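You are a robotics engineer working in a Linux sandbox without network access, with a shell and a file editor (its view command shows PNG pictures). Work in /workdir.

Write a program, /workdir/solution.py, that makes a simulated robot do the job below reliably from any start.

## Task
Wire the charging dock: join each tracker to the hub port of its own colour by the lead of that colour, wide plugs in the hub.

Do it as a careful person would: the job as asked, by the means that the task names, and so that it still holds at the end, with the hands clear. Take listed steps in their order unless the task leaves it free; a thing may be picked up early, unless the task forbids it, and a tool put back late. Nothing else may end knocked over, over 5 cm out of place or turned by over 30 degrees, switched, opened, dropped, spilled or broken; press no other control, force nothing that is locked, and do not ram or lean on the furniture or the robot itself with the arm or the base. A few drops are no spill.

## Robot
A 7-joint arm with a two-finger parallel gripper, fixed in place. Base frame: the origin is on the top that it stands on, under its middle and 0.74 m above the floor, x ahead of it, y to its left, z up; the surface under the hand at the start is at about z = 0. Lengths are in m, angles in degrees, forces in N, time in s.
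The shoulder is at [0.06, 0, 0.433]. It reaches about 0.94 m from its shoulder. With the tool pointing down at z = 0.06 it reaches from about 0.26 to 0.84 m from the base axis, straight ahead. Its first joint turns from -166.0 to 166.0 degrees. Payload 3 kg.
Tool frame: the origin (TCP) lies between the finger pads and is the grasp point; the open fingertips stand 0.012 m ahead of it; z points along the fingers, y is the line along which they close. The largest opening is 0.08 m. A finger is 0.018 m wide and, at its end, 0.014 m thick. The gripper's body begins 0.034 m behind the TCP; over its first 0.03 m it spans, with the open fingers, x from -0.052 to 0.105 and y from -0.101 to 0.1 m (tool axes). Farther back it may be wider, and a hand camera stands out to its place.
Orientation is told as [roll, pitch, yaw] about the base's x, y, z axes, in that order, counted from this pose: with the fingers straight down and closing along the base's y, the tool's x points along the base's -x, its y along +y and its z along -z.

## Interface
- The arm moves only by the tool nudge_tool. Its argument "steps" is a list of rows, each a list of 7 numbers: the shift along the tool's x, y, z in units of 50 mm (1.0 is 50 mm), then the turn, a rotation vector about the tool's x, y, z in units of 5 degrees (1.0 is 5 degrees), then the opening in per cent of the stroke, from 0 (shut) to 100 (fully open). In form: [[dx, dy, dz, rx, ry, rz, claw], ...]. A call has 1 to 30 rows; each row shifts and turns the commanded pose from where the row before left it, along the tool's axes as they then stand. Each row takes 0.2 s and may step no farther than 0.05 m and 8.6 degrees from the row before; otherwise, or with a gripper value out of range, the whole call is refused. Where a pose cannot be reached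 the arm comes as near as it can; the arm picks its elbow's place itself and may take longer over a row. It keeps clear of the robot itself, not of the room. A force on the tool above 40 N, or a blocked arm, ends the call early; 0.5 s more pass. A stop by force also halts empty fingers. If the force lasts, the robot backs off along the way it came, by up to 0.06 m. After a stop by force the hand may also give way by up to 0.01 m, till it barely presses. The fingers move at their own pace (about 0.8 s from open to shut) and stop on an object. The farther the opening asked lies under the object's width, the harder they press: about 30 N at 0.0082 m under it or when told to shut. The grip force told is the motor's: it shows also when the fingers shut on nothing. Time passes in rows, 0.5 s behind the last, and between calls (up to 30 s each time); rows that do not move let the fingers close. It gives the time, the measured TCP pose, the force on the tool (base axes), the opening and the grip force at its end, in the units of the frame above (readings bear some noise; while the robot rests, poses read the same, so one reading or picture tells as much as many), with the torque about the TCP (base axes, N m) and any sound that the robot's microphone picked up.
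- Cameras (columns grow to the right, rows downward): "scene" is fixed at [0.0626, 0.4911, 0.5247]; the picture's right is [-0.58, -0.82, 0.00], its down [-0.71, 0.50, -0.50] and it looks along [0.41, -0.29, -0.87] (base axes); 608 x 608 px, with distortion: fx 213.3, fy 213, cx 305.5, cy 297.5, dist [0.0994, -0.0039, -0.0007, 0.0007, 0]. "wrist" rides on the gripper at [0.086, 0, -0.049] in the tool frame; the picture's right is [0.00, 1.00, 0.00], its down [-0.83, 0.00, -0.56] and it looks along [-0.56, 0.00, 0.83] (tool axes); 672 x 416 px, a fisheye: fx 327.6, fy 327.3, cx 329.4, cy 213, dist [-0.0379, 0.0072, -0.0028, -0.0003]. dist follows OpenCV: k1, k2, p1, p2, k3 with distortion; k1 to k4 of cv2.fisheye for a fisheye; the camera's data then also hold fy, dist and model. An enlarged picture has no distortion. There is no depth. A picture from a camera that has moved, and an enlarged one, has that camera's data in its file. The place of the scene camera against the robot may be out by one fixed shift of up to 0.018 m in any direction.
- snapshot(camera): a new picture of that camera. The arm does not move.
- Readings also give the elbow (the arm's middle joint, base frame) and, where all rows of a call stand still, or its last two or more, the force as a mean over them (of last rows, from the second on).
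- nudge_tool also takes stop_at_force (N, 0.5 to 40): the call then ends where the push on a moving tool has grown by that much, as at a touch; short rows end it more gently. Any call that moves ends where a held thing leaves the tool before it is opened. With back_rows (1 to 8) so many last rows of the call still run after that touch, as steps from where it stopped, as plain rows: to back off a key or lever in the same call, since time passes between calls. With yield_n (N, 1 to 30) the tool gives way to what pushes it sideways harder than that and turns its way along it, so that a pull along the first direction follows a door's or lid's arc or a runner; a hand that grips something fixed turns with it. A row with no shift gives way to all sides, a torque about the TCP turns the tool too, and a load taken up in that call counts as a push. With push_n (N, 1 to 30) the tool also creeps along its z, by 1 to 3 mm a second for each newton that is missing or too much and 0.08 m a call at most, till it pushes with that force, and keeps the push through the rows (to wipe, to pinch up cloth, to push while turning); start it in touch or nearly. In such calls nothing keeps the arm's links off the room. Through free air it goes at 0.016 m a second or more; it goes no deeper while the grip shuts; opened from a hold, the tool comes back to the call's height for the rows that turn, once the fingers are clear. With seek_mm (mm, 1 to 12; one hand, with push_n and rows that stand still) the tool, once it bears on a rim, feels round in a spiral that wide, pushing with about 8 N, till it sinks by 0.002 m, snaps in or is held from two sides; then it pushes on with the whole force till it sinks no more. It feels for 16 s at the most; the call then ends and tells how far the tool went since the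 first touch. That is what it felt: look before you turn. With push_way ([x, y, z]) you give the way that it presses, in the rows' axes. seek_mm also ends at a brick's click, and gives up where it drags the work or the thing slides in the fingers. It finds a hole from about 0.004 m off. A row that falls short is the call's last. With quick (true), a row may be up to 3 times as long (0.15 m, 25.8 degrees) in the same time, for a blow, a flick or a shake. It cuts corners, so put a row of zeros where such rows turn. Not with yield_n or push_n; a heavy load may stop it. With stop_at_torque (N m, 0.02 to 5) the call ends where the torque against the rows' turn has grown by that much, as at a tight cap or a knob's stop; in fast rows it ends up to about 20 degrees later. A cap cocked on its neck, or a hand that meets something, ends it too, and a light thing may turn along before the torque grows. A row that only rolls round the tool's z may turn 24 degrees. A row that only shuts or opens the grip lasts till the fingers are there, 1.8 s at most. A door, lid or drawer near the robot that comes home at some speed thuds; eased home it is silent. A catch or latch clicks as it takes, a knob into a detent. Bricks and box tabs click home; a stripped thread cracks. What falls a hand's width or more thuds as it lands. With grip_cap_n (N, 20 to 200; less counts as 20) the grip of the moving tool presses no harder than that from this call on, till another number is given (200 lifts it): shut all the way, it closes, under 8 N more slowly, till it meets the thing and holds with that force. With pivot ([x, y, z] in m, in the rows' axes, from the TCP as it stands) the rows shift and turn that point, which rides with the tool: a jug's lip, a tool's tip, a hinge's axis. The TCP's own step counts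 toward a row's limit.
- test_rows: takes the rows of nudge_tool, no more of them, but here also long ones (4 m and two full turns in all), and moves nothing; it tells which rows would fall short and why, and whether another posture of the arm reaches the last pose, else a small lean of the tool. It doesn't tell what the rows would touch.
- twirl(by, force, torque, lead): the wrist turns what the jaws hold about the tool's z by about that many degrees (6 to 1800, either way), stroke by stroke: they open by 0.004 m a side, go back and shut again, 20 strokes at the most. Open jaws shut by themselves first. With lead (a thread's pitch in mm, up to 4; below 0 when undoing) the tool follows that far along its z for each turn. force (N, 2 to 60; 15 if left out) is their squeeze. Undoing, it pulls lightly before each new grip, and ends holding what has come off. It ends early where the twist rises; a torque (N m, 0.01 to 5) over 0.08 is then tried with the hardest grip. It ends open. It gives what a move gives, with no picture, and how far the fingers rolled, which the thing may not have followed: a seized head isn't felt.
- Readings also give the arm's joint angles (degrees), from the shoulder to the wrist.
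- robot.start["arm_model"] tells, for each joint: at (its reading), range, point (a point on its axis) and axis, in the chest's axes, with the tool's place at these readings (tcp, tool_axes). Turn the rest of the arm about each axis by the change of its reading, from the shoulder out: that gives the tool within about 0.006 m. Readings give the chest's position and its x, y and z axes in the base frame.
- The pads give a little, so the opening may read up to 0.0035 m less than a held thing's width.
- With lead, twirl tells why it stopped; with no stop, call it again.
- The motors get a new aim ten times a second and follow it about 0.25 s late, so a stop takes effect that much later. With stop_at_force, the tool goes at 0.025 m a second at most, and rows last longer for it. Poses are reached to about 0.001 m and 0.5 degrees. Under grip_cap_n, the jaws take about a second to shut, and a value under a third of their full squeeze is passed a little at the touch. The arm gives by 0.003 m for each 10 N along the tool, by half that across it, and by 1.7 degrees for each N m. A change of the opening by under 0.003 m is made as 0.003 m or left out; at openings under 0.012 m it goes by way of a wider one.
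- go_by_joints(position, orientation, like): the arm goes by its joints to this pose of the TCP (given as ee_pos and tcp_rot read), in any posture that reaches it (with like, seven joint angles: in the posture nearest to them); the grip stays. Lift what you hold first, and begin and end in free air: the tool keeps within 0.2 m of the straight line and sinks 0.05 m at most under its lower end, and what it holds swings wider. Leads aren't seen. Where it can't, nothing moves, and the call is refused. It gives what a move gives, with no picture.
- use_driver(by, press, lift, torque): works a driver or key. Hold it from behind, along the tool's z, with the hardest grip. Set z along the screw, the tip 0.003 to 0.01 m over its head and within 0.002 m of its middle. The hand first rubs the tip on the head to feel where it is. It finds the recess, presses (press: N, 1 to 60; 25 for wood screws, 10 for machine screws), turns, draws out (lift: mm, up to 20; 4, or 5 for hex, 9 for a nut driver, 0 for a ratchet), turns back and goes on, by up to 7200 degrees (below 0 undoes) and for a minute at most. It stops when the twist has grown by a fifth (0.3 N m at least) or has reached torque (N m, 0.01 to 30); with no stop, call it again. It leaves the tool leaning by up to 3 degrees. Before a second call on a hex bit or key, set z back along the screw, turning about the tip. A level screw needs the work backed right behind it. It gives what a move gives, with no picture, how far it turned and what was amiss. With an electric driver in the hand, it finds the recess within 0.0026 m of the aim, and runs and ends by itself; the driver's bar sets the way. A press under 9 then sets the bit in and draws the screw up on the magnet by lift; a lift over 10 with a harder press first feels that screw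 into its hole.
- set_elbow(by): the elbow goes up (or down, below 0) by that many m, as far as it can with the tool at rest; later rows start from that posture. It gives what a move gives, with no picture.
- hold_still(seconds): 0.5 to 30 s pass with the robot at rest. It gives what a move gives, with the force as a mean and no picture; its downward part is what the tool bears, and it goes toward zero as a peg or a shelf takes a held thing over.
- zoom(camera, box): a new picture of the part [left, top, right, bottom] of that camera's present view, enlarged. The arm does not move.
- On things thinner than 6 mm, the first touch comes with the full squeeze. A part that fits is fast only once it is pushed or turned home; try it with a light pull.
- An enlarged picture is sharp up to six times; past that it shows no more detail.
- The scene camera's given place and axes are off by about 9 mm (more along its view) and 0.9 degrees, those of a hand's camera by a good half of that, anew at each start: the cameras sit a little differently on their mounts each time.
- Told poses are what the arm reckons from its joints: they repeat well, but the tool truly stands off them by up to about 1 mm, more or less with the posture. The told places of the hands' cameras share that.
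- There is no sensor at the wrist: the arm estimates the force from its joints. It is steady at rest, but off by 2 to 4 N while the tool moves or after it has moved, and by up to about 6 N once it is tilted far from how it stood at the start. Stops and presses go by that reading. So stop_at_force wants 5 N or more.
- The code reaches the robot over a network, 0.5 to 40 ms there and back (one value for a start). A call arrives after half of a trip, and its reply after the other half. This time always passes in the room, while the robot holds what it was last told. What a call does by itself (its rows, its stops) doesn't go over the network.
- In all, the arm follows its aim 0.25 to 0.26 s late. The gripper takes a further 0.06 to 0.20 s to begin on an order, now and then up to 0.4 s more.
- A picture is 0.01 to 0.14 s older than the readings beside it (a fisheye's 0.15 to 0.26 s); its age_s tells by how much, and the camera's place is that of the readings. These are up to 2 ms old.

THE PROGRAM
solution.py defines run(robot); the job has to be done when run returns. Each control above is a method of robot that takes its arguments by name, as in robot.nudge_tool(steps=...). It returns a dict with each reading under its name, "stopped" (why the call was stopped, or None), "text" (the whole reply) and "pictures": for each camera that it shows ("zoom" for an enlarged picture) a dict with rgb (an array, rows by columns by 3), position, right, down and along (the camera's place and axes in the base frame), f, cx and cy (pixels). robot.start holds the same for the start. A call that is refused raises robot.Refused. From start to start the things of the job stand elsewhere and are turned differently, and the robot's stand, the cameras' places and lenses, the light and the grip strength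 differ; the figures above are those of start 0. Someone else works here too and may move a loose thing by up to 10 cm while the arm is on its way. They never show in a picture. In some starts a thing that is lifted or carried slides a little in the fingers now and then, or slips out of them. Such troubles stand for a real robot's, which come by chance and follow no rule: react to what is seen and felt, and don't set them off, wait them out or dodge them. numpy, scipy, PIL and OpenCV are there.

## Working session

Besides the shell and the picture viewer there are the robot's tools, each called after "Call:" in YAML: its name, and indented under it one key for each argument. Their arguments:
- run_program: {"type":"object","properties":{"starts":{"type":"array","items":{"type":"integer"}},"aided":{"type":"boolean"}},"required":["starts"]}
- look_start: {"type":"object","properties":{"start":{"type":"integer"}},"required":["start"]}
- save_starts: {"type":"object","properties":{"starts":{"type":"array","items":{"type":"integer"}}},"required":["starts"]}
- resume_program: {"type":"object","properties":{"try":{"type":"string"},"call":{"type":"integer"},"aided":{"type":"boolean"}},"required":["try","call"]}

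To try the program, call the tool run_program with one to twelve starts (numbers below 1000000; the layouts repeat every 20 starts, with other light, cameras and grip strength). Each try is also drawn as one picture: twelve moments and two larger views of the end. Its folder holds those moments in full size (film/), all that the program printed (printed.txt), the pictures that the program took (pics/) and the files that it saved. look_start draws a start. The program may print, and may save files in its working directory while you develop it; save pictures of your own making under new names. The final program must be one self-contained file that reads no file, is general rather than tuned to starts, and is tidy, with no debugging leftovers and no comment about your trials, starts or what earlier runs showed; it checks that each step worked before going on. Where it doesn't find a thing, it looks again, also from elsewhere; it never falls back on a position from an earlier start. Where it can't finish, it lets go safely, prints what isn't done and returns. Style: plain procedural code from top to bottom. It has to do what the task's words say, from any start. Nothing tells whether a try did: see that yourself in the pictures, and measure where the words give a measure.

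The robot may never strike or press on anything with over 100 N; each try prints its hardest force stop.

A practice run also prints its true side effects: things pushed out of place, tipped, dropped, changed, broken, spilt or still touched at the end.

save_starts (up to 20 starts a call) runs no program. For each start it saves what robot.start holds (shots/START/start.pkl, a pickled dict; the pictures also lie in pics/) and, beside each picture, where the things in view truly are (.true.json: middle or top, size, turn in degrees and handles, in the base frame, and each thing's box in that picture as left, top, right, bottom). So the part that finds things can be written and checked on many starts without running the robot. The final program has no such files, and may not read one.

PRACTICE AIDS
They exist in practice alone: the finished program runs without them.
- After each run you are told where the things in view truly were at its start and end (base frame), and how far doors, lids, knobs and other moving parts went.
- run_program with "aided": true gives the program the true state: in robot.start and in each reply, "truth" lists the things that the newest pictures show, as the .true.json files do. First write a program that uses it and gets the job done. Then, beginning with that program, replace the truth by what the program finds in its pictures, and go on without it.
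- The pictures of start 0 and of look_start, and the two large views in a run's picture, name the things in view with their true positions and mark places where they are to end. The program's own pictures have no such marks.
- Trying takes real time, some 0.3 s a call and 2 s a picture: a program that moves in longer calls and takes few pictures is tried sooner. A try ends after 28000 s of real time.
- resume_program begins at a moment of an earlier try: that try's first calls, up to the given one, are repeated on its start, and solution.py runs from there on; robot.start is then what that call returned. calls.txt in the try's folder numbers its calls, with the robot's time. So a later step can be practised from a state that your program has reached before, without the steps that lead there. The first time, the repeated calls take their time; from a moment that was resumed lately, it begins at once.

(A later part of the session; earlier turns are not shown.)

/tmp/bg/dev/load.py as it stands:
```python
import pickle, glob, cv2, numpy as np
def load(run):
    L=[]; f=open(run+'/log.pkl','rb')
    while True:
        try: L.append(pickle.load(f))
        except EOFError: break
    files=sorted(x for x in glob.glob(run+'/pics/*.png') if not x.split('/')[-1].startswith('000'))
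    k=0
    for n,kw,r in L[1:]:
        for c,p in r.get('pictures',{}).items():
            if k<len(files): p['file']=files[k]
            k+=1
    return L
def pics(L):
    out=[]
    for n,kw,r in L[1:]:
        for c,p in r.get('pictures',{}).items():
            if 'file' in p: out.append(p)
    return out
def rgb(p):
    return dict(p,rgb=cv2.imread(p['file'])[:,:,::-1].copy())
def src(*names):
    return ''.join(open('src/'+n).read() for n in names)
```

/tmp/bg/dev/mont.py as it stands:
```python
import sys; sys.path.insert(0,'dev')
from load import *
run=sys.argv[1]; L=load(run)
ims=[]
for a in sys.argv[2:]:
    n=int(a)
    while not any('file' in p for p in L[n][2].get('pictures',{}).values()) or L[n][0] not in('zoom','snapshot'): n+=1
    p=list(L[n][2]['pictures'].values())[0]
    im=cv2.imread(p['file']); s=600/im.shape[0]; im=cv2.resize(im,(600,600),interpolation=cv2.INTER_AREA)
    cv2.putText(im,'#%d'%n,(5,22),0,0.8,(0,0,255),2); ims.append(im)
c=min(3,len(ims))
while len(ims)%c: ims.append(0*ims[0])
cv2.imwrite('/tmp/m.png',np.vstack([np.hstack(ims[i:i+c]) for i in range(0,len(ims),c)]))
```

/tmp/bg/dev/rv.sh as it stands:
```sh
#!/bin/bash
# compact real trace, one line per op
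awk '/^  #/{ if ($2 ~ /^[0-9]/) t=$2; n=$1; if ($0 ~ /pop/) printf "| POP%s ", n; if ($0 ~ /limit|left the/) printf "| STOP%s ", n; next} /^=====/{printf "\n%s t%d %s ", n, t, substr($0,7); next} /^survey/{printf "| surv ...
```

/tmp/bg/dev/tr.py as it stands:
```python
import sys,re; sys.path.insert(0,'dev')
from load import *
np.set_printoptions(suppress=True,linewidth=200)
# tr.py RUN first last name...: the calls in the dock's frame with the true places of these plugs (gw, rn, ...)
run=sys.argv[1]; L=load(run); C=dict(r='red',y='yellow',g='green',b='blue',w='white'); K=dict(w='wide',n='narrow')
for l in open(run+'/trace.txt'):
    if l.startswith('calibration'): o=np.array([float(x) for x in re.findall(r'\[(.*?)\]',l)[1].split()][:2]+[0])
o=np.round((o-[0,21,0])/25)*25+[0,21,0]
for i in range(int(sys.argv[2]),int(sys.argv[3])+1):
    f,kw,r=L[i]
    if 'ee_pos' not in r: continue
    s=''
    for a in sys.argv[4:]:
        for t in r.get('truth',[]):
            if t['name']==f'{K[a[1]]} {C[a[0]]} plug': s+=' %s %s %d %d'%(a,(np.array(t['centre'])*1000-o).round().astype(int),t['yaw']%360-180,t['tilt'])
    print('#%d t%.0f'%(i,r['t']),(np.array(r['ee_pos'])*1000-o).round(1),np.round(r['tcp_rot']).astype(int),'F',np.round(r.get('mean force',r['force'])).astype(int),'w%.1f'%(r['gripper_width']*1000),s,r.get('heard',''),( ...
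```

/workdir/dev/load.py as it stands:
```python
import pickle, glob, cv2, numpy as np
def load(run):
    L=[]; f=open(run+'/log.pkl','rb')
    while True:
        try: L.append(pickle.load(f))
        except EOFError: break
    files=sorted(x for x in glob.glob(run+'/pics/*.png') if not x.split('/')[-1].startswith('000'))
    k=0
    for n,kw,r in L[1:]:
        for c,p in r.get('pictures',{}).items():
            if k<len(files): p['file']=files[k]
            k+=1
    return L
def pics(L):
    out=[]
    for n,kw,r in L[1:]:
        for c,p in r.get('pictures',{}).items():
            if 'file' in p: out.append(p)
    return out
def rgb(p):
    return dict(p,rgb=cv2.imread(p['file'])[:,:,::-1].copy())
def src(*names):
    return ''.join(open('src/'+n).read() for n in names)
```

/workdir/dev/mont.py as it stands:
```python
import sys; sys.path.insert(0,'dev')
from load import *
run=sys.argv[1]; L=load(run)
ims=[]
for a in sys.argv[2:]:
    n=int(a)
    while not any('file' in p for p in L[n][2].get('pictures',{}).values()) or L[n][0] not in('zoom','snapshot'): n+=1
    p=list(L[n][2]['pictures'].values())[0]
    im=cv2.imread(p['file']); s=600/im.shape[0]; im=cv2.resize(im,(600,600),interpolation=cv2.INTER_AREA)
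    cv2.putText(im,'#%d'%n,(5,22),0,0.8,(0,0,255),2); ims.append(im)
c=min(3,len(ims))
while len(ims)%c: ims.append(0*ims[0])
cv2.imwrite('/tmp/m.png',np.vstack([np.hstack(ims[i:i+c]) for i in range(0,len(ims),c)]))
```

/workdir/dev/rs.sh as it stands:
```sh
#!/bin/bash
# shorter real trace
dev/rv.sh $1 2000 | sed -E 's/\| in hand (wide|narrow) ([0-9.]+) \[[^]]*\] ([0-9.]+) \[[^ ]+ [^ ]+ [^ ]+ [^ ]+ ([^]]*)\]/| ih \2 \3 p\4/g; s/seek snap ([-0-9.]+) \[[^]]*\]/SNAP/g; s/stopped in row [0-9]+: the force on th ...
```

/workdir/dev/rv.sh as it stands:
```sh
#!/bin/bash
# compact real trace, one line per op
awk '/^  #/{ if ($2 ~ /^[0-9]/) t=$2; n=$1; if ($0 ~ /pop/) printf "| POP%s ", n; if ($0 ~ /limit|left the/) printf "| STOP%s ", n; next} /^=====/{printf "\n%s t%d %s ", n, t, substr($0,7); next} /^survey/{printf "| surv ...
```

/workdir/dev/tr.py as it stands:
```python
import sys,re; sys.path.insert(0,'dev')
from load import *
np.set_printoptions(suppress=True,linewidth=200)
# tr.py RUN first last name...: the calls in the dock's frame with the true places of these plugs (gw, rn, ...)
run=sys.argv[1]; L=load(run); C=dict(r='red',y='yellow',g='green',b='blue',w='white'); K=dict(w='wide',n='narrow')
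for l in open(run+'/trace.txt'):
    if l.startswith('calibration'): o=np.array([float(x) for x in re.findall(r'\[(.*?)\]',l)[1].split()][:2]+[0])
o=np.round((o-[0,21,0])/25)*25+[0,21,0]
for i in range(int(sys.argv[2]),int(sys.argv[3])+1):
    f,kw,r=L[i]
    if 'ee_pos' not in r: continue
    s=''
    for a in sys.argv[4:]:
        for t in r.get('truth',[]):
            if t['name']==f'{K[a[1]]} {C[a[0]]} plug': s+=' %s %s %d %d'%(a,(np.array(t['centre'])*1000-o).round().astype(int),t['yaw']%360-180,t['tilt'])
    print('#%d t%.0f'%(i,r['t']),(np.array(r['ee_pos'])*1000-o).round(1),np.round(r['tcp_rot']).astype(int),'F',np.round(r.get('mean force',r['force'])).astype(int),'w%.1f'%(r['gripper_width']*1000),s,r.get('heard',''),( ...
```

```bash
cd /workdir; python3 dev/mont.py runs/023_start122 140 156 205 305 330 360; python3 dev/tr.py runs/023_start122 294 345 bn
```

```text
#296 t479 [-225.    47.5   56.8] [-11   7  24] F [-2 -1  1] w18.0  bn [-205   53    5] -65 90  
#297 t481 [-224.6   47.4   17.9] [-11   7  24] F [ 0 -1  1] w18.0  bn [-205   53    5] -65 90  
#298 t482 [-224.6   47.3   18. ] [-11   7  24] F [ 0 -1  1] w11.4  bn [-205   54    5] -66 90  
#300 t485 [-122.3   46.2   57.7] [-11   7  54] F [0 0 2] w11.2  bn [-108   62   43] -35 94  
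#301 t487 [-122.6   46.7   19. ] [-11   7  54] F [ 1 -2  4] w11.2  bn [-109   62    5] -35 90  
#302 t488 [-122.8   46.8   18. ] [-11   7  54] F [ 1 -2  2] w22.4  bn [-119   55    9] -25 74  
#303 t489 [-121.3   47.8   90.1] [-11   7  54] F [0 0 0] w22.4  bn [-118   55    9] -23 74  
#304 t491 [-97.  140.6 130.8] [ 0 24 90] F [1 0 0] w22.4  bn [-118   55    9] -23 74  
#307 t495 [-118.3   57.3   56.9] [ 0 25 67] F [1 0 0] w18.4  bn [-118   55    9] -23 74  
#308 t498 [-118.    58.3   15.1] [ 0 25 67] F [ 1 -1 -1] w18.4  bn [-118   55    9] -23 74  
#309 t498 [-118.    58.3   15. ] [ 0 25 67] F [ 1 -1 -1] w11.6  bn [-119   56    9] -23 74  
#310 t501 [-117.8   59.4   90.1] [ 0 25 90] F [ 1  0 -1] w11.6  bn [-118   57   84] 0 73  
#313 t503 [-93.4 174.3  57.5] [ 0 25 56] F [ 1  0 -1] w11.6  bn [-95 172  51] -34 74  
#314 t506 [-93.2 174.2  17.6] [ 0 25 56] F [1 0 2] w11.6  bn [-94 172  12] -34 74  row 9: the force on the tool changed by as much a
#315 t506 [-93.1 174.   17.8] [ 0 25 56] F [2 0 1] w21.6  bn [-95 173  14] -24 81  
#316 t508 [-92.8 175.1  89.5] [ 0 25 56] F [ 0  2 -1] w21.6  bn [-122  161   75] -85 32  
#317 t510 [-81.2 236.9 123. ] [ 0 32 90] F [1 0 0] w21.6  bn [-106  210  114] -98 47  
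#319 t512 [-93.8 236.5 122.6] [ 0 32 90] F [1 0 0] w21.6  bn [-119  210  113] -95 46  
#322 t515 [-123.1  177.5  123. ] [ 0 32 90] F [0 0 0] w21.6  bn [-145  155  107] -71 29  
#324 t521 [-81.8 150.7  57.4] [  0   7 -66] F [ 0 -1  0] w12.6  bn [-146  203   12] -141 66  
#325 t524 [-82.1 151.1  17.9] [  0   7 -66] F [ 1 -1  3] w12.6  bn [-146  202   13] -137 61  row 9: the force on the tool changed by as much a
#326 t525 [-82.4 150.2  89.3] [  0   7 -66] F [ 0  0 -1] w12.6  bn [-146  203   12] -142 66  
#327 t530 [-94.8 236.6 122.2] [ 0 32 90] F [ 0  0 -1] w12.6  bn [-146  203   12] -142 66  
#329 t531 [-135.7  236.8  122.5] [ 0 32 90] F [0 2 0] w12.6  bn [-146  203   12] -142 66  
#334 t536 [-155.4  195.1   57.2] [ 0  7 50] F [ 0 -1  0] w15.6  bn [-146  203   12] -142 66  
#335 t538 [-155.1  195.5   13.4] [ 0  7 50] F [1 0 1] w15.6  bn [-146  203   12] -142 66  
#336 t539 [-155.1  195.2   13.2] [ 0  7 50] F [ 1 -1  1] w8.4  bn [-148  204   12] -129 65  
#338 t541 [-37.7 161.1  57.3] [ 0  7 72] F [ 1 -1  0] w8.4  bn [-34 172  56] -109 66  
#339 t544 [-37.5 162.8  12.9] [ 0  7 72] F [ 1 -1  1] w8.4  bn [-34 174  12] -109 66  
#340 t545 [-37.6 162.7  12.9] [ 0  7 73] F [ 1 -1  1] w22.4  bn [-37 176  11] -119 68  
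#341 t546 [-37.3 163.8  89.6] [ 0  7 73] F [ 1 -2 -1] w22.4  bn [-52 189  12] -162 66  
#342 t548 [-28.1 237.7 123.3] [ 0 32 90] F [1 2 0] w22.4  bn [-52 189  12] -162 66  
#344 t550 [-37.3 236.8 123.2] [ 0 32 90] F [1 1 1] w22.4  bn [-52 189  12] -162 66  
```

View /tmp/m.png

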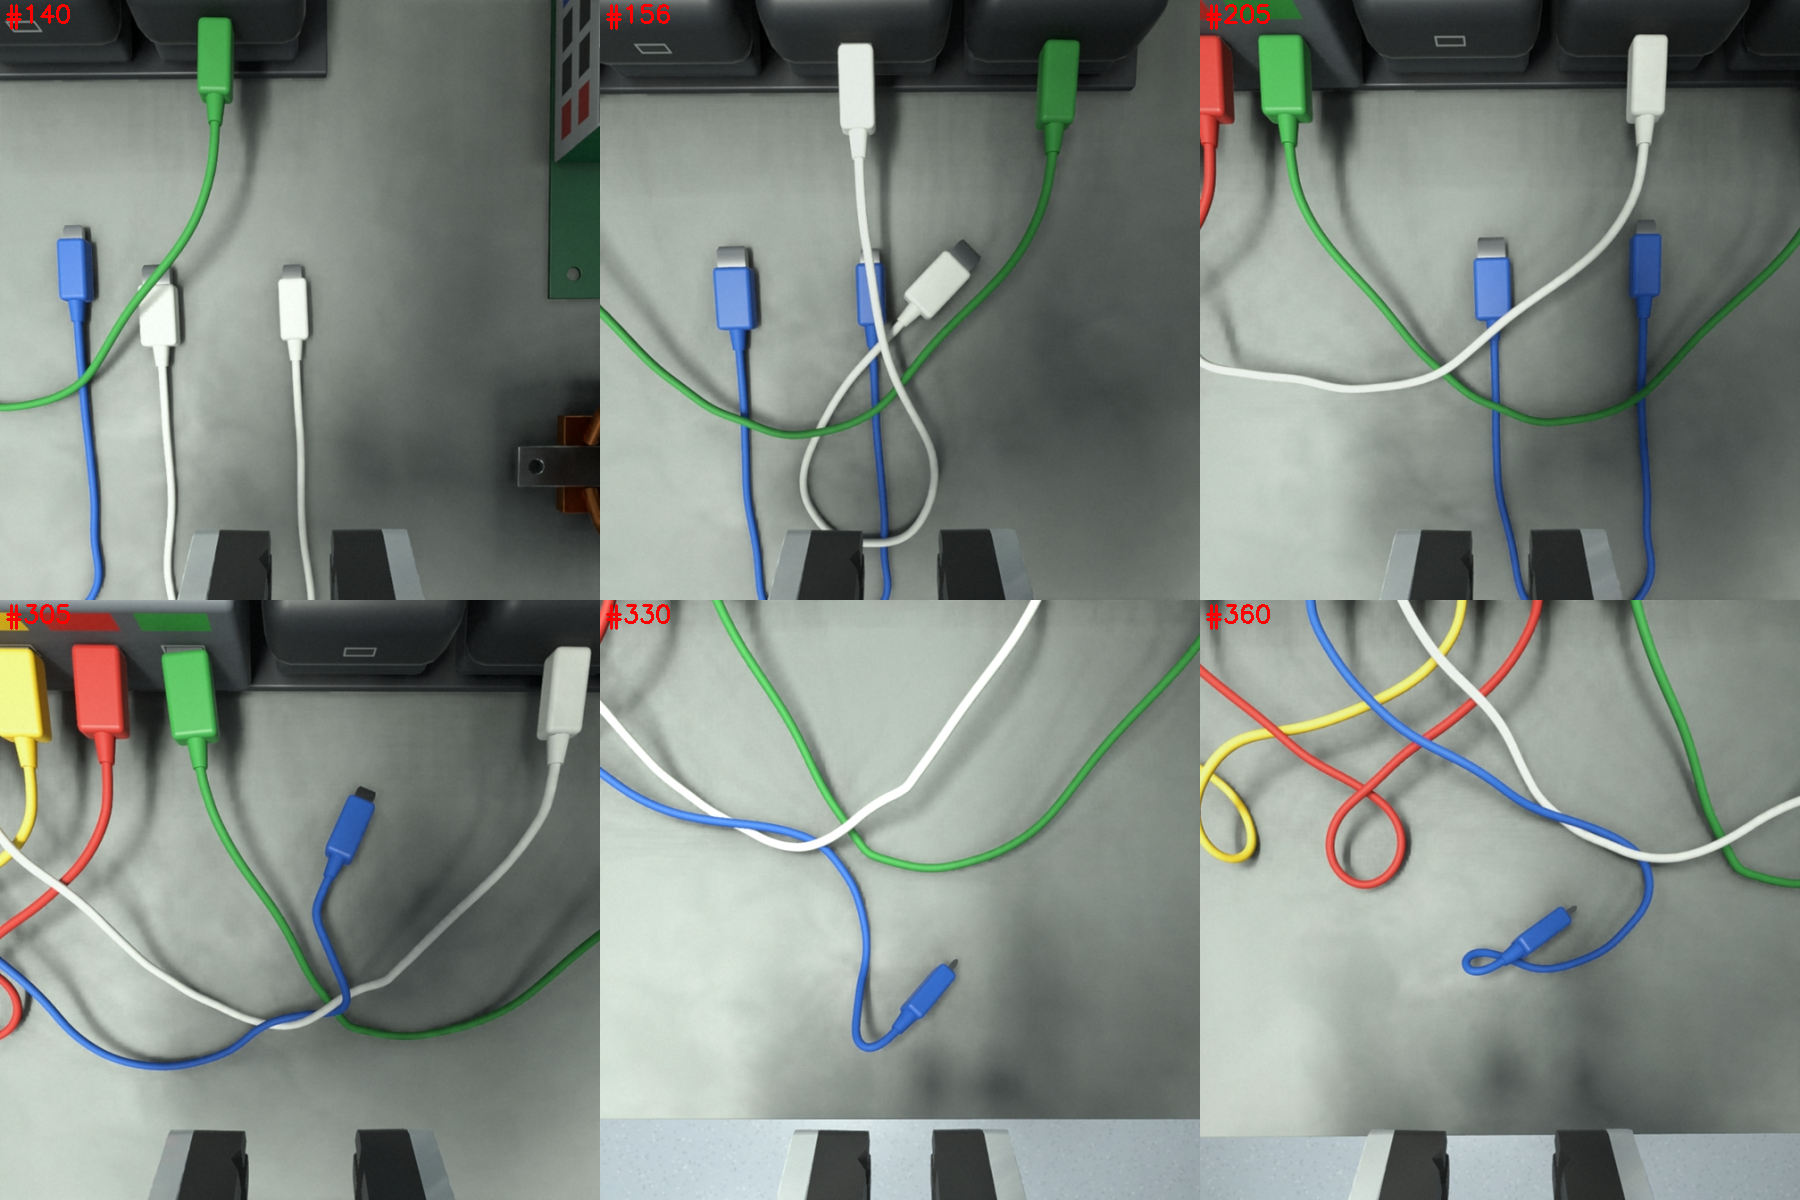

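```bash
cd /workdir; grep -n "test_rows" runs/023_start122/trace.txt | awk -F'#' '$2+0>344 && $2+0<365' | cut -c1-420; python3 dev/mont.py runs/023_start128 207 232 252 280 323 350; python3 dev/tr.py runs/023_start128 228 252 wn
```

```text
465:  #346 test_rows would fall short: row 5 (row 5: the arm would meet the robot's body; short by 0.007 m and 0.0 degrees; no clear posture reaches the last pose from here; it does with the tool turned by [-11.0, -11.0, 0.0] degrees about the base axes)
466:  #347 test_rows would fall short: row 5 (row 5: the arm would meet the robot's body; short by 0.007 m and 0.0 degrees; no clear posture reaches the last pose from here; it does with the tool turned by [-11.0, -11.0, 0.0] degrees about the base axes)
467:  #348 test_rows every row is in reach
472:  #352 test_rows every row is in reach
483:  #361 test_rows would fall short: row 6 (row 6: the arm would meet the robot's body; short by 0.009 m and 0.0 degrees; no clear posture reaches the last pose from here; it does with the tool turned by [-11.0, -11.0, 0.0] degrees about the base axes)
484:  #362 test_rows every row is in reach
#229 t353 [191.1  95.6 141.2] [ 0 22 90] F [-1  0  2] w12.0  wn [-206   83    5] -65 90  
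#231 t357 [-181.7  148.2  127. ] [ 0 26 90] F [ 0 -1  2] w12.0  wn [-206   83    5] -65 90  
#233 t361 [-181.7  148.3  127. ] [ 0 26 90] F [ 0 -1  2] w12.0  wn [-206   83    5] -65 90  
#236 t365 [-55.2 236.4 122.1] [ 0 32 90] F [ 0 -1  1] w12.0  wn [-206   83    5] -65 90  
#238 t369 [-54.1 164.5  55.8] [0 7 1] F [1 1 1] w12.0  wn [-206   83    5] -65 90  
#239 t372 [-52.7 164.8  13.1] [0 7 1] F [1 1 2] w12.0  wn [-206   83    5] -65 90  
#240 t373 [-52.6 164.7  13.1] [0 7 1] F [1 1 1] w2.8  wn [-205   83    5] -65 90  
#242 t374 [-19.7 167.6  89.8] [0 7 1] F [-2 -1  0] w2.8  wn [-164  107    9] -65 76  
#243 t376 [-18.  168.4  56.7] [ 0  7 11] F [0 2 1] w2.8  wn [-172  103    5] -75 88  
#244 t378 [-18.7 168.1  12.9] [ 0  7 11] F [ 0 -1  1] w2.8  wn [-179  101    5] -73 87  
#245 t380 [-18.7 168.1  12.9] [ 0  7 11] F [ 0 -1  1] w11.6  wn [-178  101    5] -73 87  
#246 t381 [-17.4 168.   89. ] [ 0  7 11] F [0 1 0] w11.6  wn [-168  103    5] -69 90  
#247 t384 [-134.   135.8  131.5] [ 0 22 90] F [ 1 -1  1] w11.6  wn [-168  103    5] -69 90  
#249 t388 [-26.  135.6 131.4] [ 0 22 90] F [0 0 0] w11.6  wn [-168  103    5] -69 90  
#251 t390 [ 10.5 135.9 131.1] [ 0 22 90] F [-1  0  1] w11.6  wn [-168  103    5] -69 90  
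```

View /tmp/m.png

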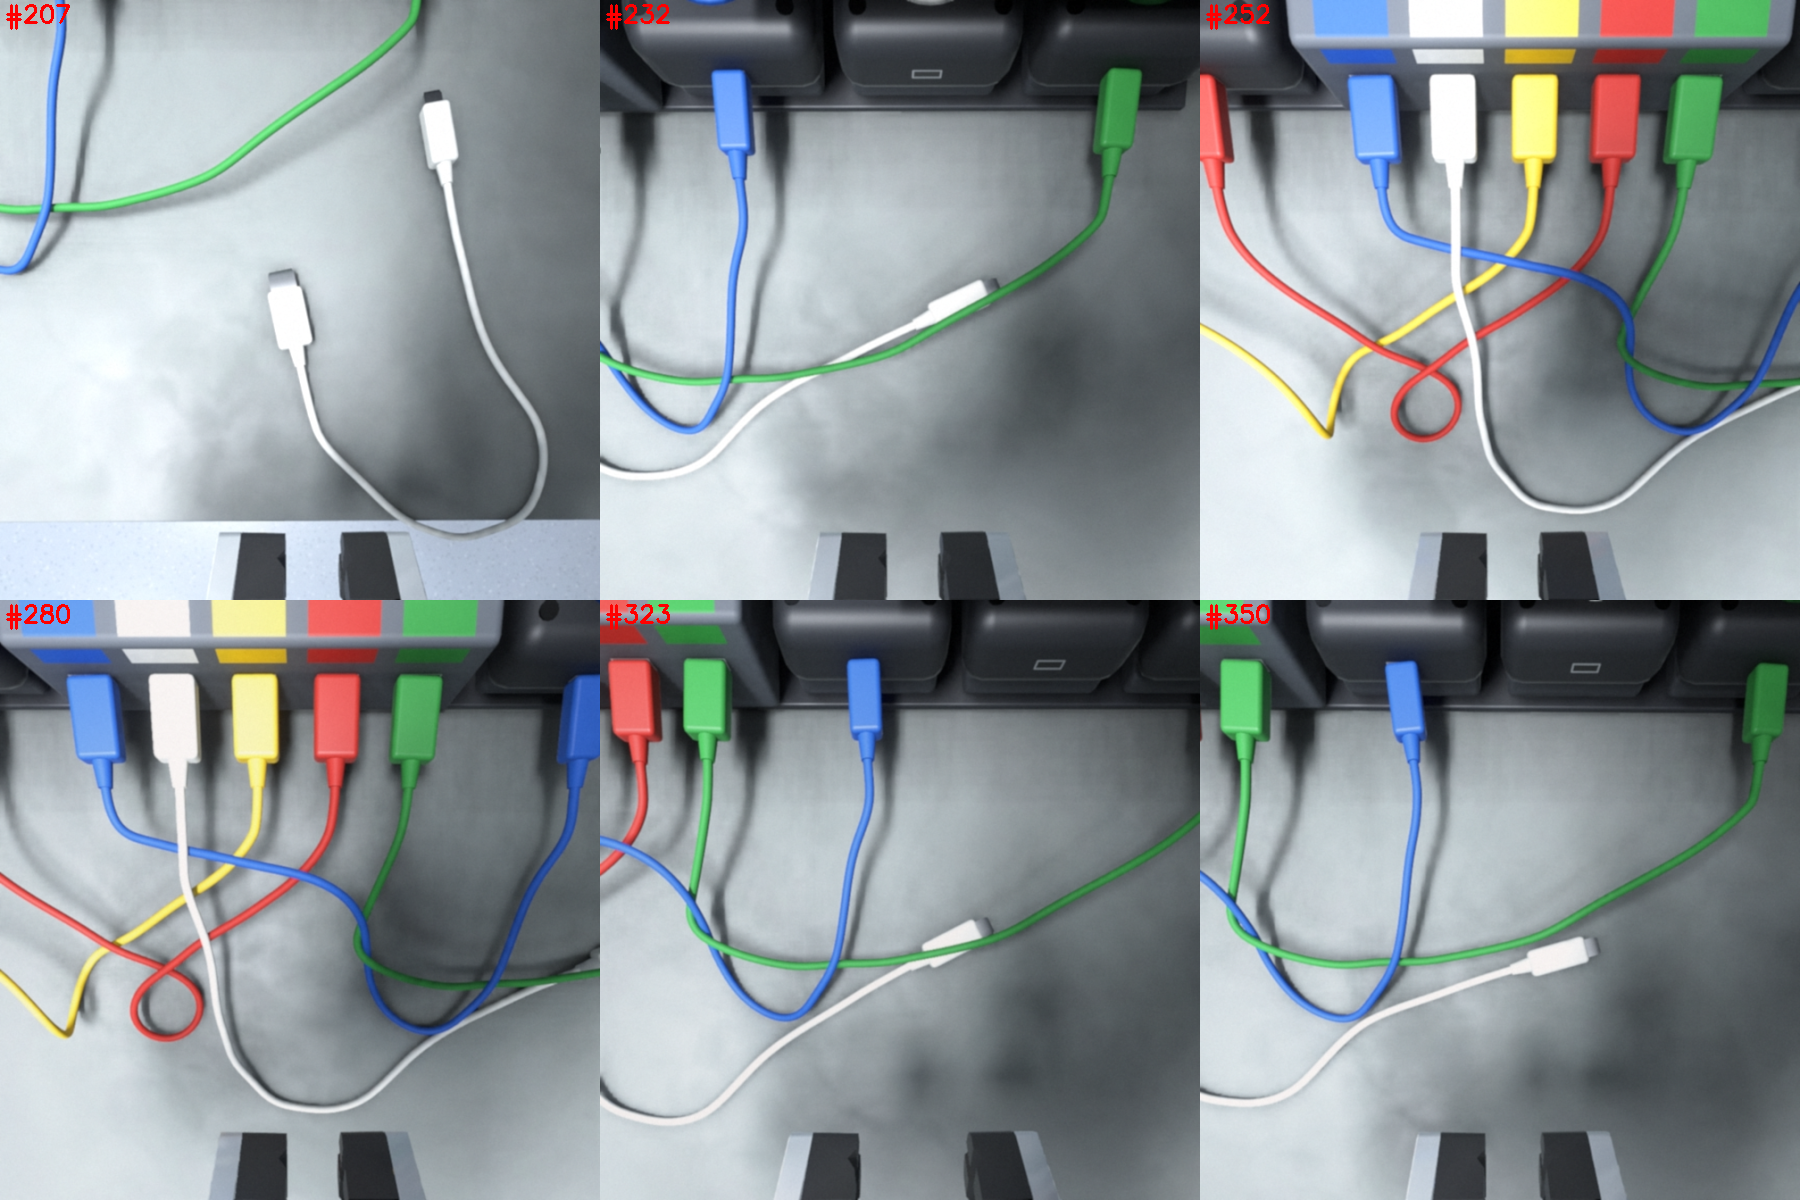

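```bash
cd /workdir; cat > dev/ops.py <<'E'
import sys,re,collections
tab={}
for run in sys.argv[1:]:
    ops=collections.OrderedDict(); cur=None
    for l in open(run+'/trace.txt'):
        w=l.split()
        if l.startswith('====='):
            cur=w[1][0]+w[2][0]; ops.setdefault(cur,''); ops[cur]+='P' if 'proud' in l else '-'
        elif l.startswith('grip') and cur: ops[cur]=ops[cur][:-1]+dict(body='b',collar='c',any='a',cord='k',rolling='r').get(w[1],'?')
        elif l.startswith('take failed') and cur: ops[cur]+='!'
        elif l.startswith('put down') and cur: ops[cur]+='v'
        elif l.startswith('  #') and ' pop' in l and cur: ops[cur]+='*'
    print('%2d'%(int(run.split('start')[1])%20),run[5:8],run.split('start')[1],' '.join(f'{k}:{v}' for k,v in ops.items()))
E
python3 dev/ops.py runs/023_* runs/022_* runs/019_* | sort -n; for r in runs/023_* runs/022_*; do grep -A1 "===== white narrow" $r/trace.txt | grep ===== | head -1; done
```

```text
 0 022 100 gn:b gw:b yw:b yn:b bw:b bn:kvb rn:b rw:c ww:kvc wn:----b
 0 023 120 gn:bP gw:b yn:b yw:b bw:bc bn:kva*!b rn:b rw:c ww:c wn:bbvb
 2 019 82 gn:b gw:b rw:c!kvc rn:b yw:c yn:av??av?av??av??avk! wn:b ww:kvkvc bw:c!avc bn:k!k!
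 2 022 102 gn:b gw:b rw:c!kvc rn:bavbvb!bvb*a!k!bvbvavb!k!c!k!b! yw:c yn:k!av*r bw:b bn:b ww:c wn:b
 2 023 122 gn:bP gw:b yw:bvb yn:b rw:c rn:b wn:bb!b ww:kvkvc bw:c!*avc bn:avbvk!avavavavavavavavavavavavavavavavav
 3 019 83 gn:b gw:b yn:b yw:bbP!P!Pvb bw:b bn:kvb rn:bP rw:c ww:c wn:b
 7 022 107 gn:b gw:b yn:b yw:b bw:kvb bn:b rn:b rw:c ww:c wn:b
 8 019 88 yw:c!b yn:b gn:k!avavavavb gw:b!b!avb rw:c rn:c bw:b bn:b ww:kvavc wn:b
 8 023 128 gn:b gw:b yw:bvc yn:b rn:c!c rw:c bw:b bn:b ww:kvc wn:-kv------k!-----a!-k!kvkv
 9 022 109 gn:b-k*vb gw:b yn:b yw:b bw:kvb bn:a!b!b!kvb rn:b rw:c ww:c wn:kvb!b!kvb!b
10 023 130 gn:bb gw:b yn:b yw:b bw:c bn:c rn:b rw:c ww:c!*avc wn:b
11 019 91 yw:b!c!b!kvb yn:b gw:b gn:kvb bw:b bn:bbP!b rn:b rw:c ww:c wn:b
11 023 131 gn:b gw:b yw:bvc yn:b bw:b bn:b rn:b rw:c ww:-kvc wn:b
13 019 93 yw:bP yn:b gn:kvbP gw:bvb rw:c rn:c!b bw:b bn:b ww:c wn:b
13 023 133 gn:b gw:b yn:b yw:b rn:b rw:c bw:b bn:b wn:b ww:kvc
14 022 114 gn:b gw:b yw:b yn:avr!kvbk!kv bw:b bn:b rn:av*c!b!bvbvavbvbvbvbvrvbvavr rw:c ww:c wn:kvb
14 023 134 gn:b gw:b yw:bvb yn:b bw:b bn:b rn:kvb rw:c ww:c wn:kvb
15 022 115 gn:b gw:b yw:bP yn:b bw:b bn:bvb rn:c rw:c ww:c!cP wn:b
15 023 135 gn:bP gw:bPPP yw:b yn:b bw:b bn:b rn:c rw:c wn:b ww:k!c
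16 022 116 gn:b gw:b yw:b yn:b bw:avb!cvb!cvb!kvcvc!cvcvcvcvcvcvcvcvcv bn:b rn:b rw:c ww:c wn:b!kvbvb
16 023 136 gn:b gw:b yw:b yn:b bw:avbvcvb bn:b rn:b rw:c ww:c wn:b!bvc
17 022 117 gn:b gw:b yn:b yw:b bw:b bn:b rn:r!kvc rw:c ww:kvkvkvc wn:a!a!b
18 019 98 gn:b gw:b rw:c!kvc rn:b yn:b!b!avb yw:kvkv??avcvc! bw:bvb bn:b ww:ck!kvk!k!k! wn:c!cbP
18 022 118 gn:bP gw:bPPP* yw:b yn:avr rw:c rn:bPPP* bw:b bn:b ww:c wn:bPPP*
18 023 138 gn:b gw:b yw:b yn:avr rw:c rn:b bw:bvc bn:b ww:c wn:b
===== white narrow 0.87 [-180.    61.5] -52 False -0.3
===== white narrow 0.94 [-289.   101.6] 2 False -0.38
===== white narrow 0.79 [-205.4   81. ] -61 True -0.28
===== white narrow 0.95 [-195.4   69.3] -47 False -0.39
===== white narrow 0.89 [-191.5   69.1] -61 False -0.34
===== white narrow 0.86 [-264.4  131.4] -26 False -0.37
===== white narrow 0.85 [-219.8   83.4] -69 False -0.29
===== white narrow 0.94 [-280.   130.3] -26 False -0.44
===== white narrow 0.76 [-225.2  106.7] -68 False -0.27
===== white narrow 0.86 [-214.   124.4] -71 False -0.31
===== white narrow 0.6 [13.3 41.7] 173 False -0.29
===== white narrow 0.84 [-219.7  112.1] -68 False -0.32
===== white narrow 0.85 [-201.    33.1] -67 False -0.45
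===== white narrow 0.86 [-217.9   76.4] -57 False -0.49
===== white narrow 0.79 [-222.6   81.3] -69 False -0.34
===== white narrow 0.84 [-212.4  131.7] -72 False -0.48
===== white narrow 0.8 [-227.5  105.9] -66 False -0.23
===== white narrow 0.78 [-309.9  129.8] 23 True -0.15
===== white narrow 0.87 [-208.8  120.1] -71 False -0.38
```

```bash
cd /workdir; for s in 138 136 135; do grep -m1 "^survey" runs/023_start$s/trace.txt; dev/rs.sh runs/023_start$s 300 | cut -c1-250; done
```

```text
survey [('rw', 0.86, 129, 162, 3), ('rn', 0.78, 69, 159, 3), ('yw', 0.86, 126, 37, -28), ('yn', 0.79, 72, 65, -28), ('gw', 0.7, -9, 110, 25), ('gn', 0.7, -64, 87, 23), ('bw', 0.7, -124, 110, 1), ('bn', 0.7, -170, 116, 5), ('ww', 0.7, -227, 106, -5), ('wn', 0.7, -284, 120, -14)]

#22 t34 green narrow 0.95 [-63.1 86.] 23 -0.51 | grip body at 0 tilt 25 open 18 price 0.05 | ih 0.93 0.9 p23.1 | press False True 0.0116 [1.8, 15.3, -4.9] | short 1.2 | press True True 0.004 [3.0, 31.7, -3.1] | s 0.77 -0.5 -14.5 
#41 t62 green wide 0.97 [-28.4 105.6] 68 0.31 | grip body at 0 tilt 14 open 22 price 0.00 | ih 0.88 0.88 p17.5 | press True True 0.0152 [0.3, 15.1, -4.9] | s 0.93 -0.7 8.1 
#56 t85 yellow wide 0.94 [125.3 37.4] -27 0.49 | grip body at 0 tilt 25 roll 4 open 22 price 0.17 | ih 0.93 0.94 p9.4 | press False True 0.0152 [1.8, 22.7, -5.2] | short 6.1 | ih 0.93 0.93 p35.7 | SNAP | s 0.68 -1. 14.2 
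#76 t121 yellow narrow 0.76 [59.3 65.7] -13 True -0.32 | grip any at 0 tilt 7 open 15 price 3.07 | put down [100. 100.] 17 
#87 t137 yellow narrow 0.75 [99.2 99.3] 50 True -0.31 | grip rolling at -1 tilt 2 roll -16 open 13 price 0.50 | ih 0.67 0.76 p-42.9 | seek -1.3 [0.0, -0.0036, 0.0013] | press True 0.0116 [0.1, 9.5, -4.8] | short -0.8 | press True True 0.0048 [2.3, 25
#109 t174 red wide 0.94 [128.6 161.5] 3 0.34 | grip collar at -23 tilt 7 open 12 run-in -2 out [-1. 15.] price 0.50 | ih 0.79 0.87 p14.4 | ih 0.61 0.69 p116. | press True True 0.0048 [0.7, 30.0, -6.0] | s 0.76 -0.7 7.8 
#127 t201 red narrow 0.93 [48.2 137.7] 111 -0.47 | grip body at 0 tilt 14 open 18 price 0.00 | ih 0.88 0.88 p33. | press False True 0.0116 [3.3, 14.6, -5.9] | s 0.86 2. 11.1 
#142 t227 blue wide 0.9 [-122.8 108.8] 2 0.39 | grip body at -3 tilt 14 open 22 run-in 24 price 1.31 | ih 0.84 0.84 p16.1 | put down [-65. 120.] 17 
#157 t250 blue wide 0.94 [-68. 131.6] 12 0.36 | grip collar at -23 tilt 7 open 12 run-in -2 price 0.50 | ih 0.91 0.91 p-22.4 | ih 0.62 0.7 p100.5 | press True True 0.0048 [-0.6, 23.5, -2.6] | s 0.79 -0.9 3.3 
#174 t276 blue narrow 0.9 [-157.5 81.1] -41 -0.36 | grip body at 0 tilt 14 open 18 price 0.00 | ih 0.73 0.86 p-31. | SNAP | s 0.67 -0.6 2.4 
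#188 t300 white wide 0.84 [-226.8 105.8] -6 0.18 | grip collar at -23 tilt 7 open 12 run-in -2 out [3. 29.] price 0.50 | ih 0.93 1.0 p-30.9 | ih 0.76 0.73 p-133.3 | press True True 0.004 [-0.1, 25.6, -1.1] | s 0.99 -0.5 -3.7 
#208 t332 white narrow 0.86 [-214. 124.4] -71 -0.31 | grip body at -3 tilt 14 open 18 run-in 34 price 1.80 | ih 0.88 1.05 p-258.9 | press False True 0.0116 [-0.6, 12.4, 10.1] | short 0.8 | press True True 0.0044 [-2.2, 31.7, -0.9] | s 0.99 -1.6 -14.2

survey [('rw', 0.87, 228, 106, 2), ('rn', 0.83, 168, 105, 2), ('yw', 0.82, 135, 28, -10), ('yn', 0.73, 76, 38, -9), ('gw', 0.7, 6, 24, -1), ('gn', 0.7, -54, 25, -1), ('bw', 0.7, -90, 22, -12), ('bn', 0.7, -148, 34, -12), ('ww', 0.7, -265, 93, 21), ('wn', 0.7, -321, 71, 22)]

#24 t32 green narrow 0.97 [-54.3 24.6] -2 -0.4 | grip body at 0 tilt 25 open 18 price 0.05 | ih 0.9 0.91 p-7.3 | press True True 0.0114 [2.8, 11.7, -0.6] | s 0.83 -0.7 -12. 
#42 t57 green wide 0.98 [-34.2 37.1] 52 0.3 | grip body at 0 tilt 14 roll -11 open 22 price 0.33 | ih 0.76 0.83 p-77.8 | SNAP | s 0.95 -1.1 -7.5 
#56 t86 yellow wide 0.93 [135.1 28.] -10 0.48 | grip body at 0 tilt 14 open 22 price 0.00 | ih 0.86 0.87 p17.5 | press True True 0.015 [3.4, 14.0, -1.4] | s 0.87 0.6 9.2 
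#72 t109 yellow narrow 0.87 [69.8 37.] 43 -0.33 | grip body at 0 tilt 14 roll -11 open 18 price 0.33 | ih 0.84 0.82 p-10.4 | press False True 0.0112 [7.4, 16.9, -3.9] | short 2.9 | press True True 0.0051 [3.1, 26.0, -0.4] | s 0.59 -0.3 40.3 
#92 t139 blue wide 0.97 [-90.3 21.6] -12 0.34 | grip any at -24 tilt 30 open 12 out [0. 5.] price 3.66 | put down [-35. 100.] 17 
#104 t156 blue wide 0.85 [-27.7 94.8] 59 0.29 | grip body at 0 tilt 25 open 22 price 0.05 | ih 0.37 0.93 p-390. | put down [-5. 145.] 34 
#118 t177 blue wide 0.79 [-4. 147.3] 33 0.21 | grip collar at -23 tilt 7 open 12 run-in -2 price 0.57 | ih 0.39 0.85 p-393.1 | ih 0.1 0.45 p-304.4 | put down [-5. 100.] 17 
#132 t196 blue wide 0.79 [-4.2 99.5] 22 0.22 | grip body at 0 tilt 25 turn 10 open 26 price 0.23 | ih 0.44 0.93 p-426.3 | SNAP | s 0.81 -0.7 -1.2 
#146 t222 blue narrow 0.92 [-131.4 23.] -25 -0.35 | grip body at 0 tilt 14 roll 8 open 18 price 0.24 | ih 0.68 0.8 p-136.5 | SNAP | s 0.71 -0.1 31.6 
#161 t257 red narrow 0.92 [168.1 104.5] 1 -0.35 | grip body at 0 tilt 14 open 18 price 0.00 | ih 0.84 0.78 p-44.6 | press False True 0.0114 [0.4, 15.8, -2.5] | short 1.0 | press True True 0.0046 [5.0, 30.3, -1.4] | s 0.68 -1.1 20.8 
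#180 t284 red wide 0.95 [227.9 99.7] 41 0.49 | grip collar at -23 tilt 7 open 12 run-in -2 price 0.50 | ih 0.89 0.9 p-5.3 | press True True 0.0047 [2.2, 25.7, 0.0] | s 0.8 -0.6 -3.6 
#198 t314 white wide 0.81 [-264.7 91.7] 21 0.33 | grip collar at -23 tilt 7 open 12 run-in -2 out [-3. 7.] price 0.56 | STOP#201 | ih 1.03 1.04 p1.2 | ih 0.87 0.88 p24.9 | press True True 0.0046 [2.8, 24.4, -1.2] | s 0.98 -1. -5. 
#218 t345 white narrow 0.76 [-225.2 106.7] -68 -0.27 | grip body at -2 tilt 35 open 18 run-in 33 price 4.35 | take failed 3.5 
#224 t357 white narrow 0.76 [-224.8 108.2] -72 -0.36 | grip body at -3 tilt 14 roll 4 open 18 run-in 34 price 4.76 | ih 0.95 1.03 p-144.1 | put down [-140. 80.] -34 
#238 t380 white narrow 0.89 [-135.2 87.9] -36 -0.35 | grip collar at -23 tilt 7 open 12 run-in -2 price 0.79 | ih 0.95 0.98 p-101.4 | press True True 0.0051 [2.6, 27.1, -2.8] | s 0.97 -0.8 -12.7 | s 0.93 -0.3 -53. | s 0.85 -1.2 -8.6 | s 0.77 -0. -39.

survey [('rw', 0.91, 243, 76, 13), ('rn', 0.88, 184, 62, 13), ('yw', 0.8, 139, 37, 16), ('yn', 0.66, 82, 20, 15), ('gw', 0.7, 18, 39, -13), ('gn', 0.7, -41, 50, -11), ('bw', 0.7, -93, 53, 5), ('bn', 0.7, -153, 48, 5), ('ww', 0.7, -226, 105, -26), ('wn', 0.7, -281, 131, -26)]

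#22 t29 green narrow 0.97 [-40.6 49.9] -11 -0.51 | grip body at 0 tilt 25 open 18 price 0.05 | ih 0.97 0.97 p-13.9 | press True True 0.0114 [0.0, 10.2, -0.9] | s 0.73 -2.2 -14.2 
#39 t53 green wide 0.98 [-26.3 47.4] 55 0.41 | grip body at 0 tilt 14 roll -11 open 22 price 0.33 | ih 0.77 0.86 p-140.2 | seek 3.5 [0.0004, -0.0071, -0.0022] | press False True 0.0146 [-0.4, 15.6, -2.4] | short 3.9 | s 0.91 2.6 19.2 | s 0.91 2.3 16.
#57 t89 green wide proud | press True 0.0048 [1.0, 34.4, 1.3] | s 0.92 1.3 4.6 | s 0.91 1.2 3.6 
#70 t106 green wide proud | press False 0.0047 [2.0, 1.1, -0.4] | s 0.92 0.2 -1.2 | s 0.92 0.3 2. 
#82 t122 green wide proud | ih 0.69 0.89 p-43.8 | seek 6.9 [0.0015, -0.0011, -0.0009] | STOP#94 | press True 0.0041 [0.3, 1.7, -2.9] | s 0.89 -1.5 13.7 
#100 t162 yellow wide 0.92 [139.4 37.5] 16 0.39 | grip body at 0 tilt 25 open 22 price 0.05 | ih 0.94 0.96 p8.5 | press False True 0.0148 [-0.9, 20.9, 0.6] | short 3.8 | press True True 0.0037 [0.6, 30.2, -1.0] | s 0.61 0.5 -5.9 
#120 t192 yellow narrow 0.87 [79.9 21.4] 33 -0.36 | grip body at 0 tilt 14 roll -11 open 18 price 0.33 | ih 0.75 0.82 p-134.8 | press False True 0.011 [-0.5, 17.4, 0.0] | short 4.2 | ih 0.88 0.91 p-80.1 | SNAP | s 0.54 0.1 21.9 
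#141 t227 blue wide 0.96 [-92.9 52.6] 5 0.45 | grip body at 0 tilt 14 open 22 price 0.00 | ih 0.9 0.9 p0.4 | press True True 0.015 [0.5, 15.7, -2.3] | s 0.81 -0.3 5.5 
#159 t254 blue narrow 0.93 [-155.9 19.9] -33 -0.38 | grip body at -5 tilt 14 roll 11 open 18 out [0. 2.] price 0.63 | ih 0.86 0.91 p-52.9 | press True True 0.011 [-2.9, 13.8, -1.6] | s 0.57 -1. 13.8 
#175 t278 red narrow 0.76 [184.7 62.7] 13 -0.22 | grip collar at -24 tilt 7 turn -8 open 15 run-in -2 out [-9. 37.] price 0.94 | ih 0.54 0.63 p-186.6 | ih 0.92 0.92 p5. | press False False 0.0043 [0.3, 2.0, -0.4] | short 6.1 | ih 0.43 0.53 p-296.7 | 
#198 t327 red wide 0.92 [241.7 73.8] 27 0.41 | grip collar at -23 tilt 7 open 12 run-in -2 price 0.50 | ih 0.69 0.83 p198.7 | SNAP | s 0.71 -1.2 -25.4 
#214 t357 white narrow 0.94 [-280. 130.3] -26 -0.44 | grip body at 0 tilt 25 open 18 price 0.05 | ih 1.02 1.01 p-50.5 | press False True 0.0114 [2.2, 14.2, -5.4] | s 0.97 -1.1 -13.5 
#230 t382 white wide 0.74 [-202.3 72.7] -29 0.38 | grip cord at -24 tilt 7 turn 4 open 12 out [29. 53.] price 4.09 | arch 0.93 [0. 0. 1.] | take failed 2.0 0.0019 
#243 t402 white wide 0.97 [-172.3 75.4] -28 0.32 | grip collar at -23 tilt 7 open 12 run-in -2 price 0.50 | ih 0.83 1.0 p-162. | press False False 0.005 [0.2, 4.9, -1.5] | short 8.1 | ih 0.86 0.99 p-226.1 | seek 3.3 [-0.0006, -0.0024, 0.0009] | press
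#273 t463 green narrow proud | press True 0.0041 [-3.9, 34.5, -0.9] | s 0.7 -2.2 -26.1 | s 0.71 -2.9 -13.5 | s 0.87 -2.2 -43.9 | s 0.65 -0.4 -44.6 | s 0.84 -0.6 7.3 | s 0.87 -1. -20. | s 0.73 -0.6 -25.8 | s 0.84 -0.5 49.7 | s 0.57 0.8 -31.7 | s 0.59 
```

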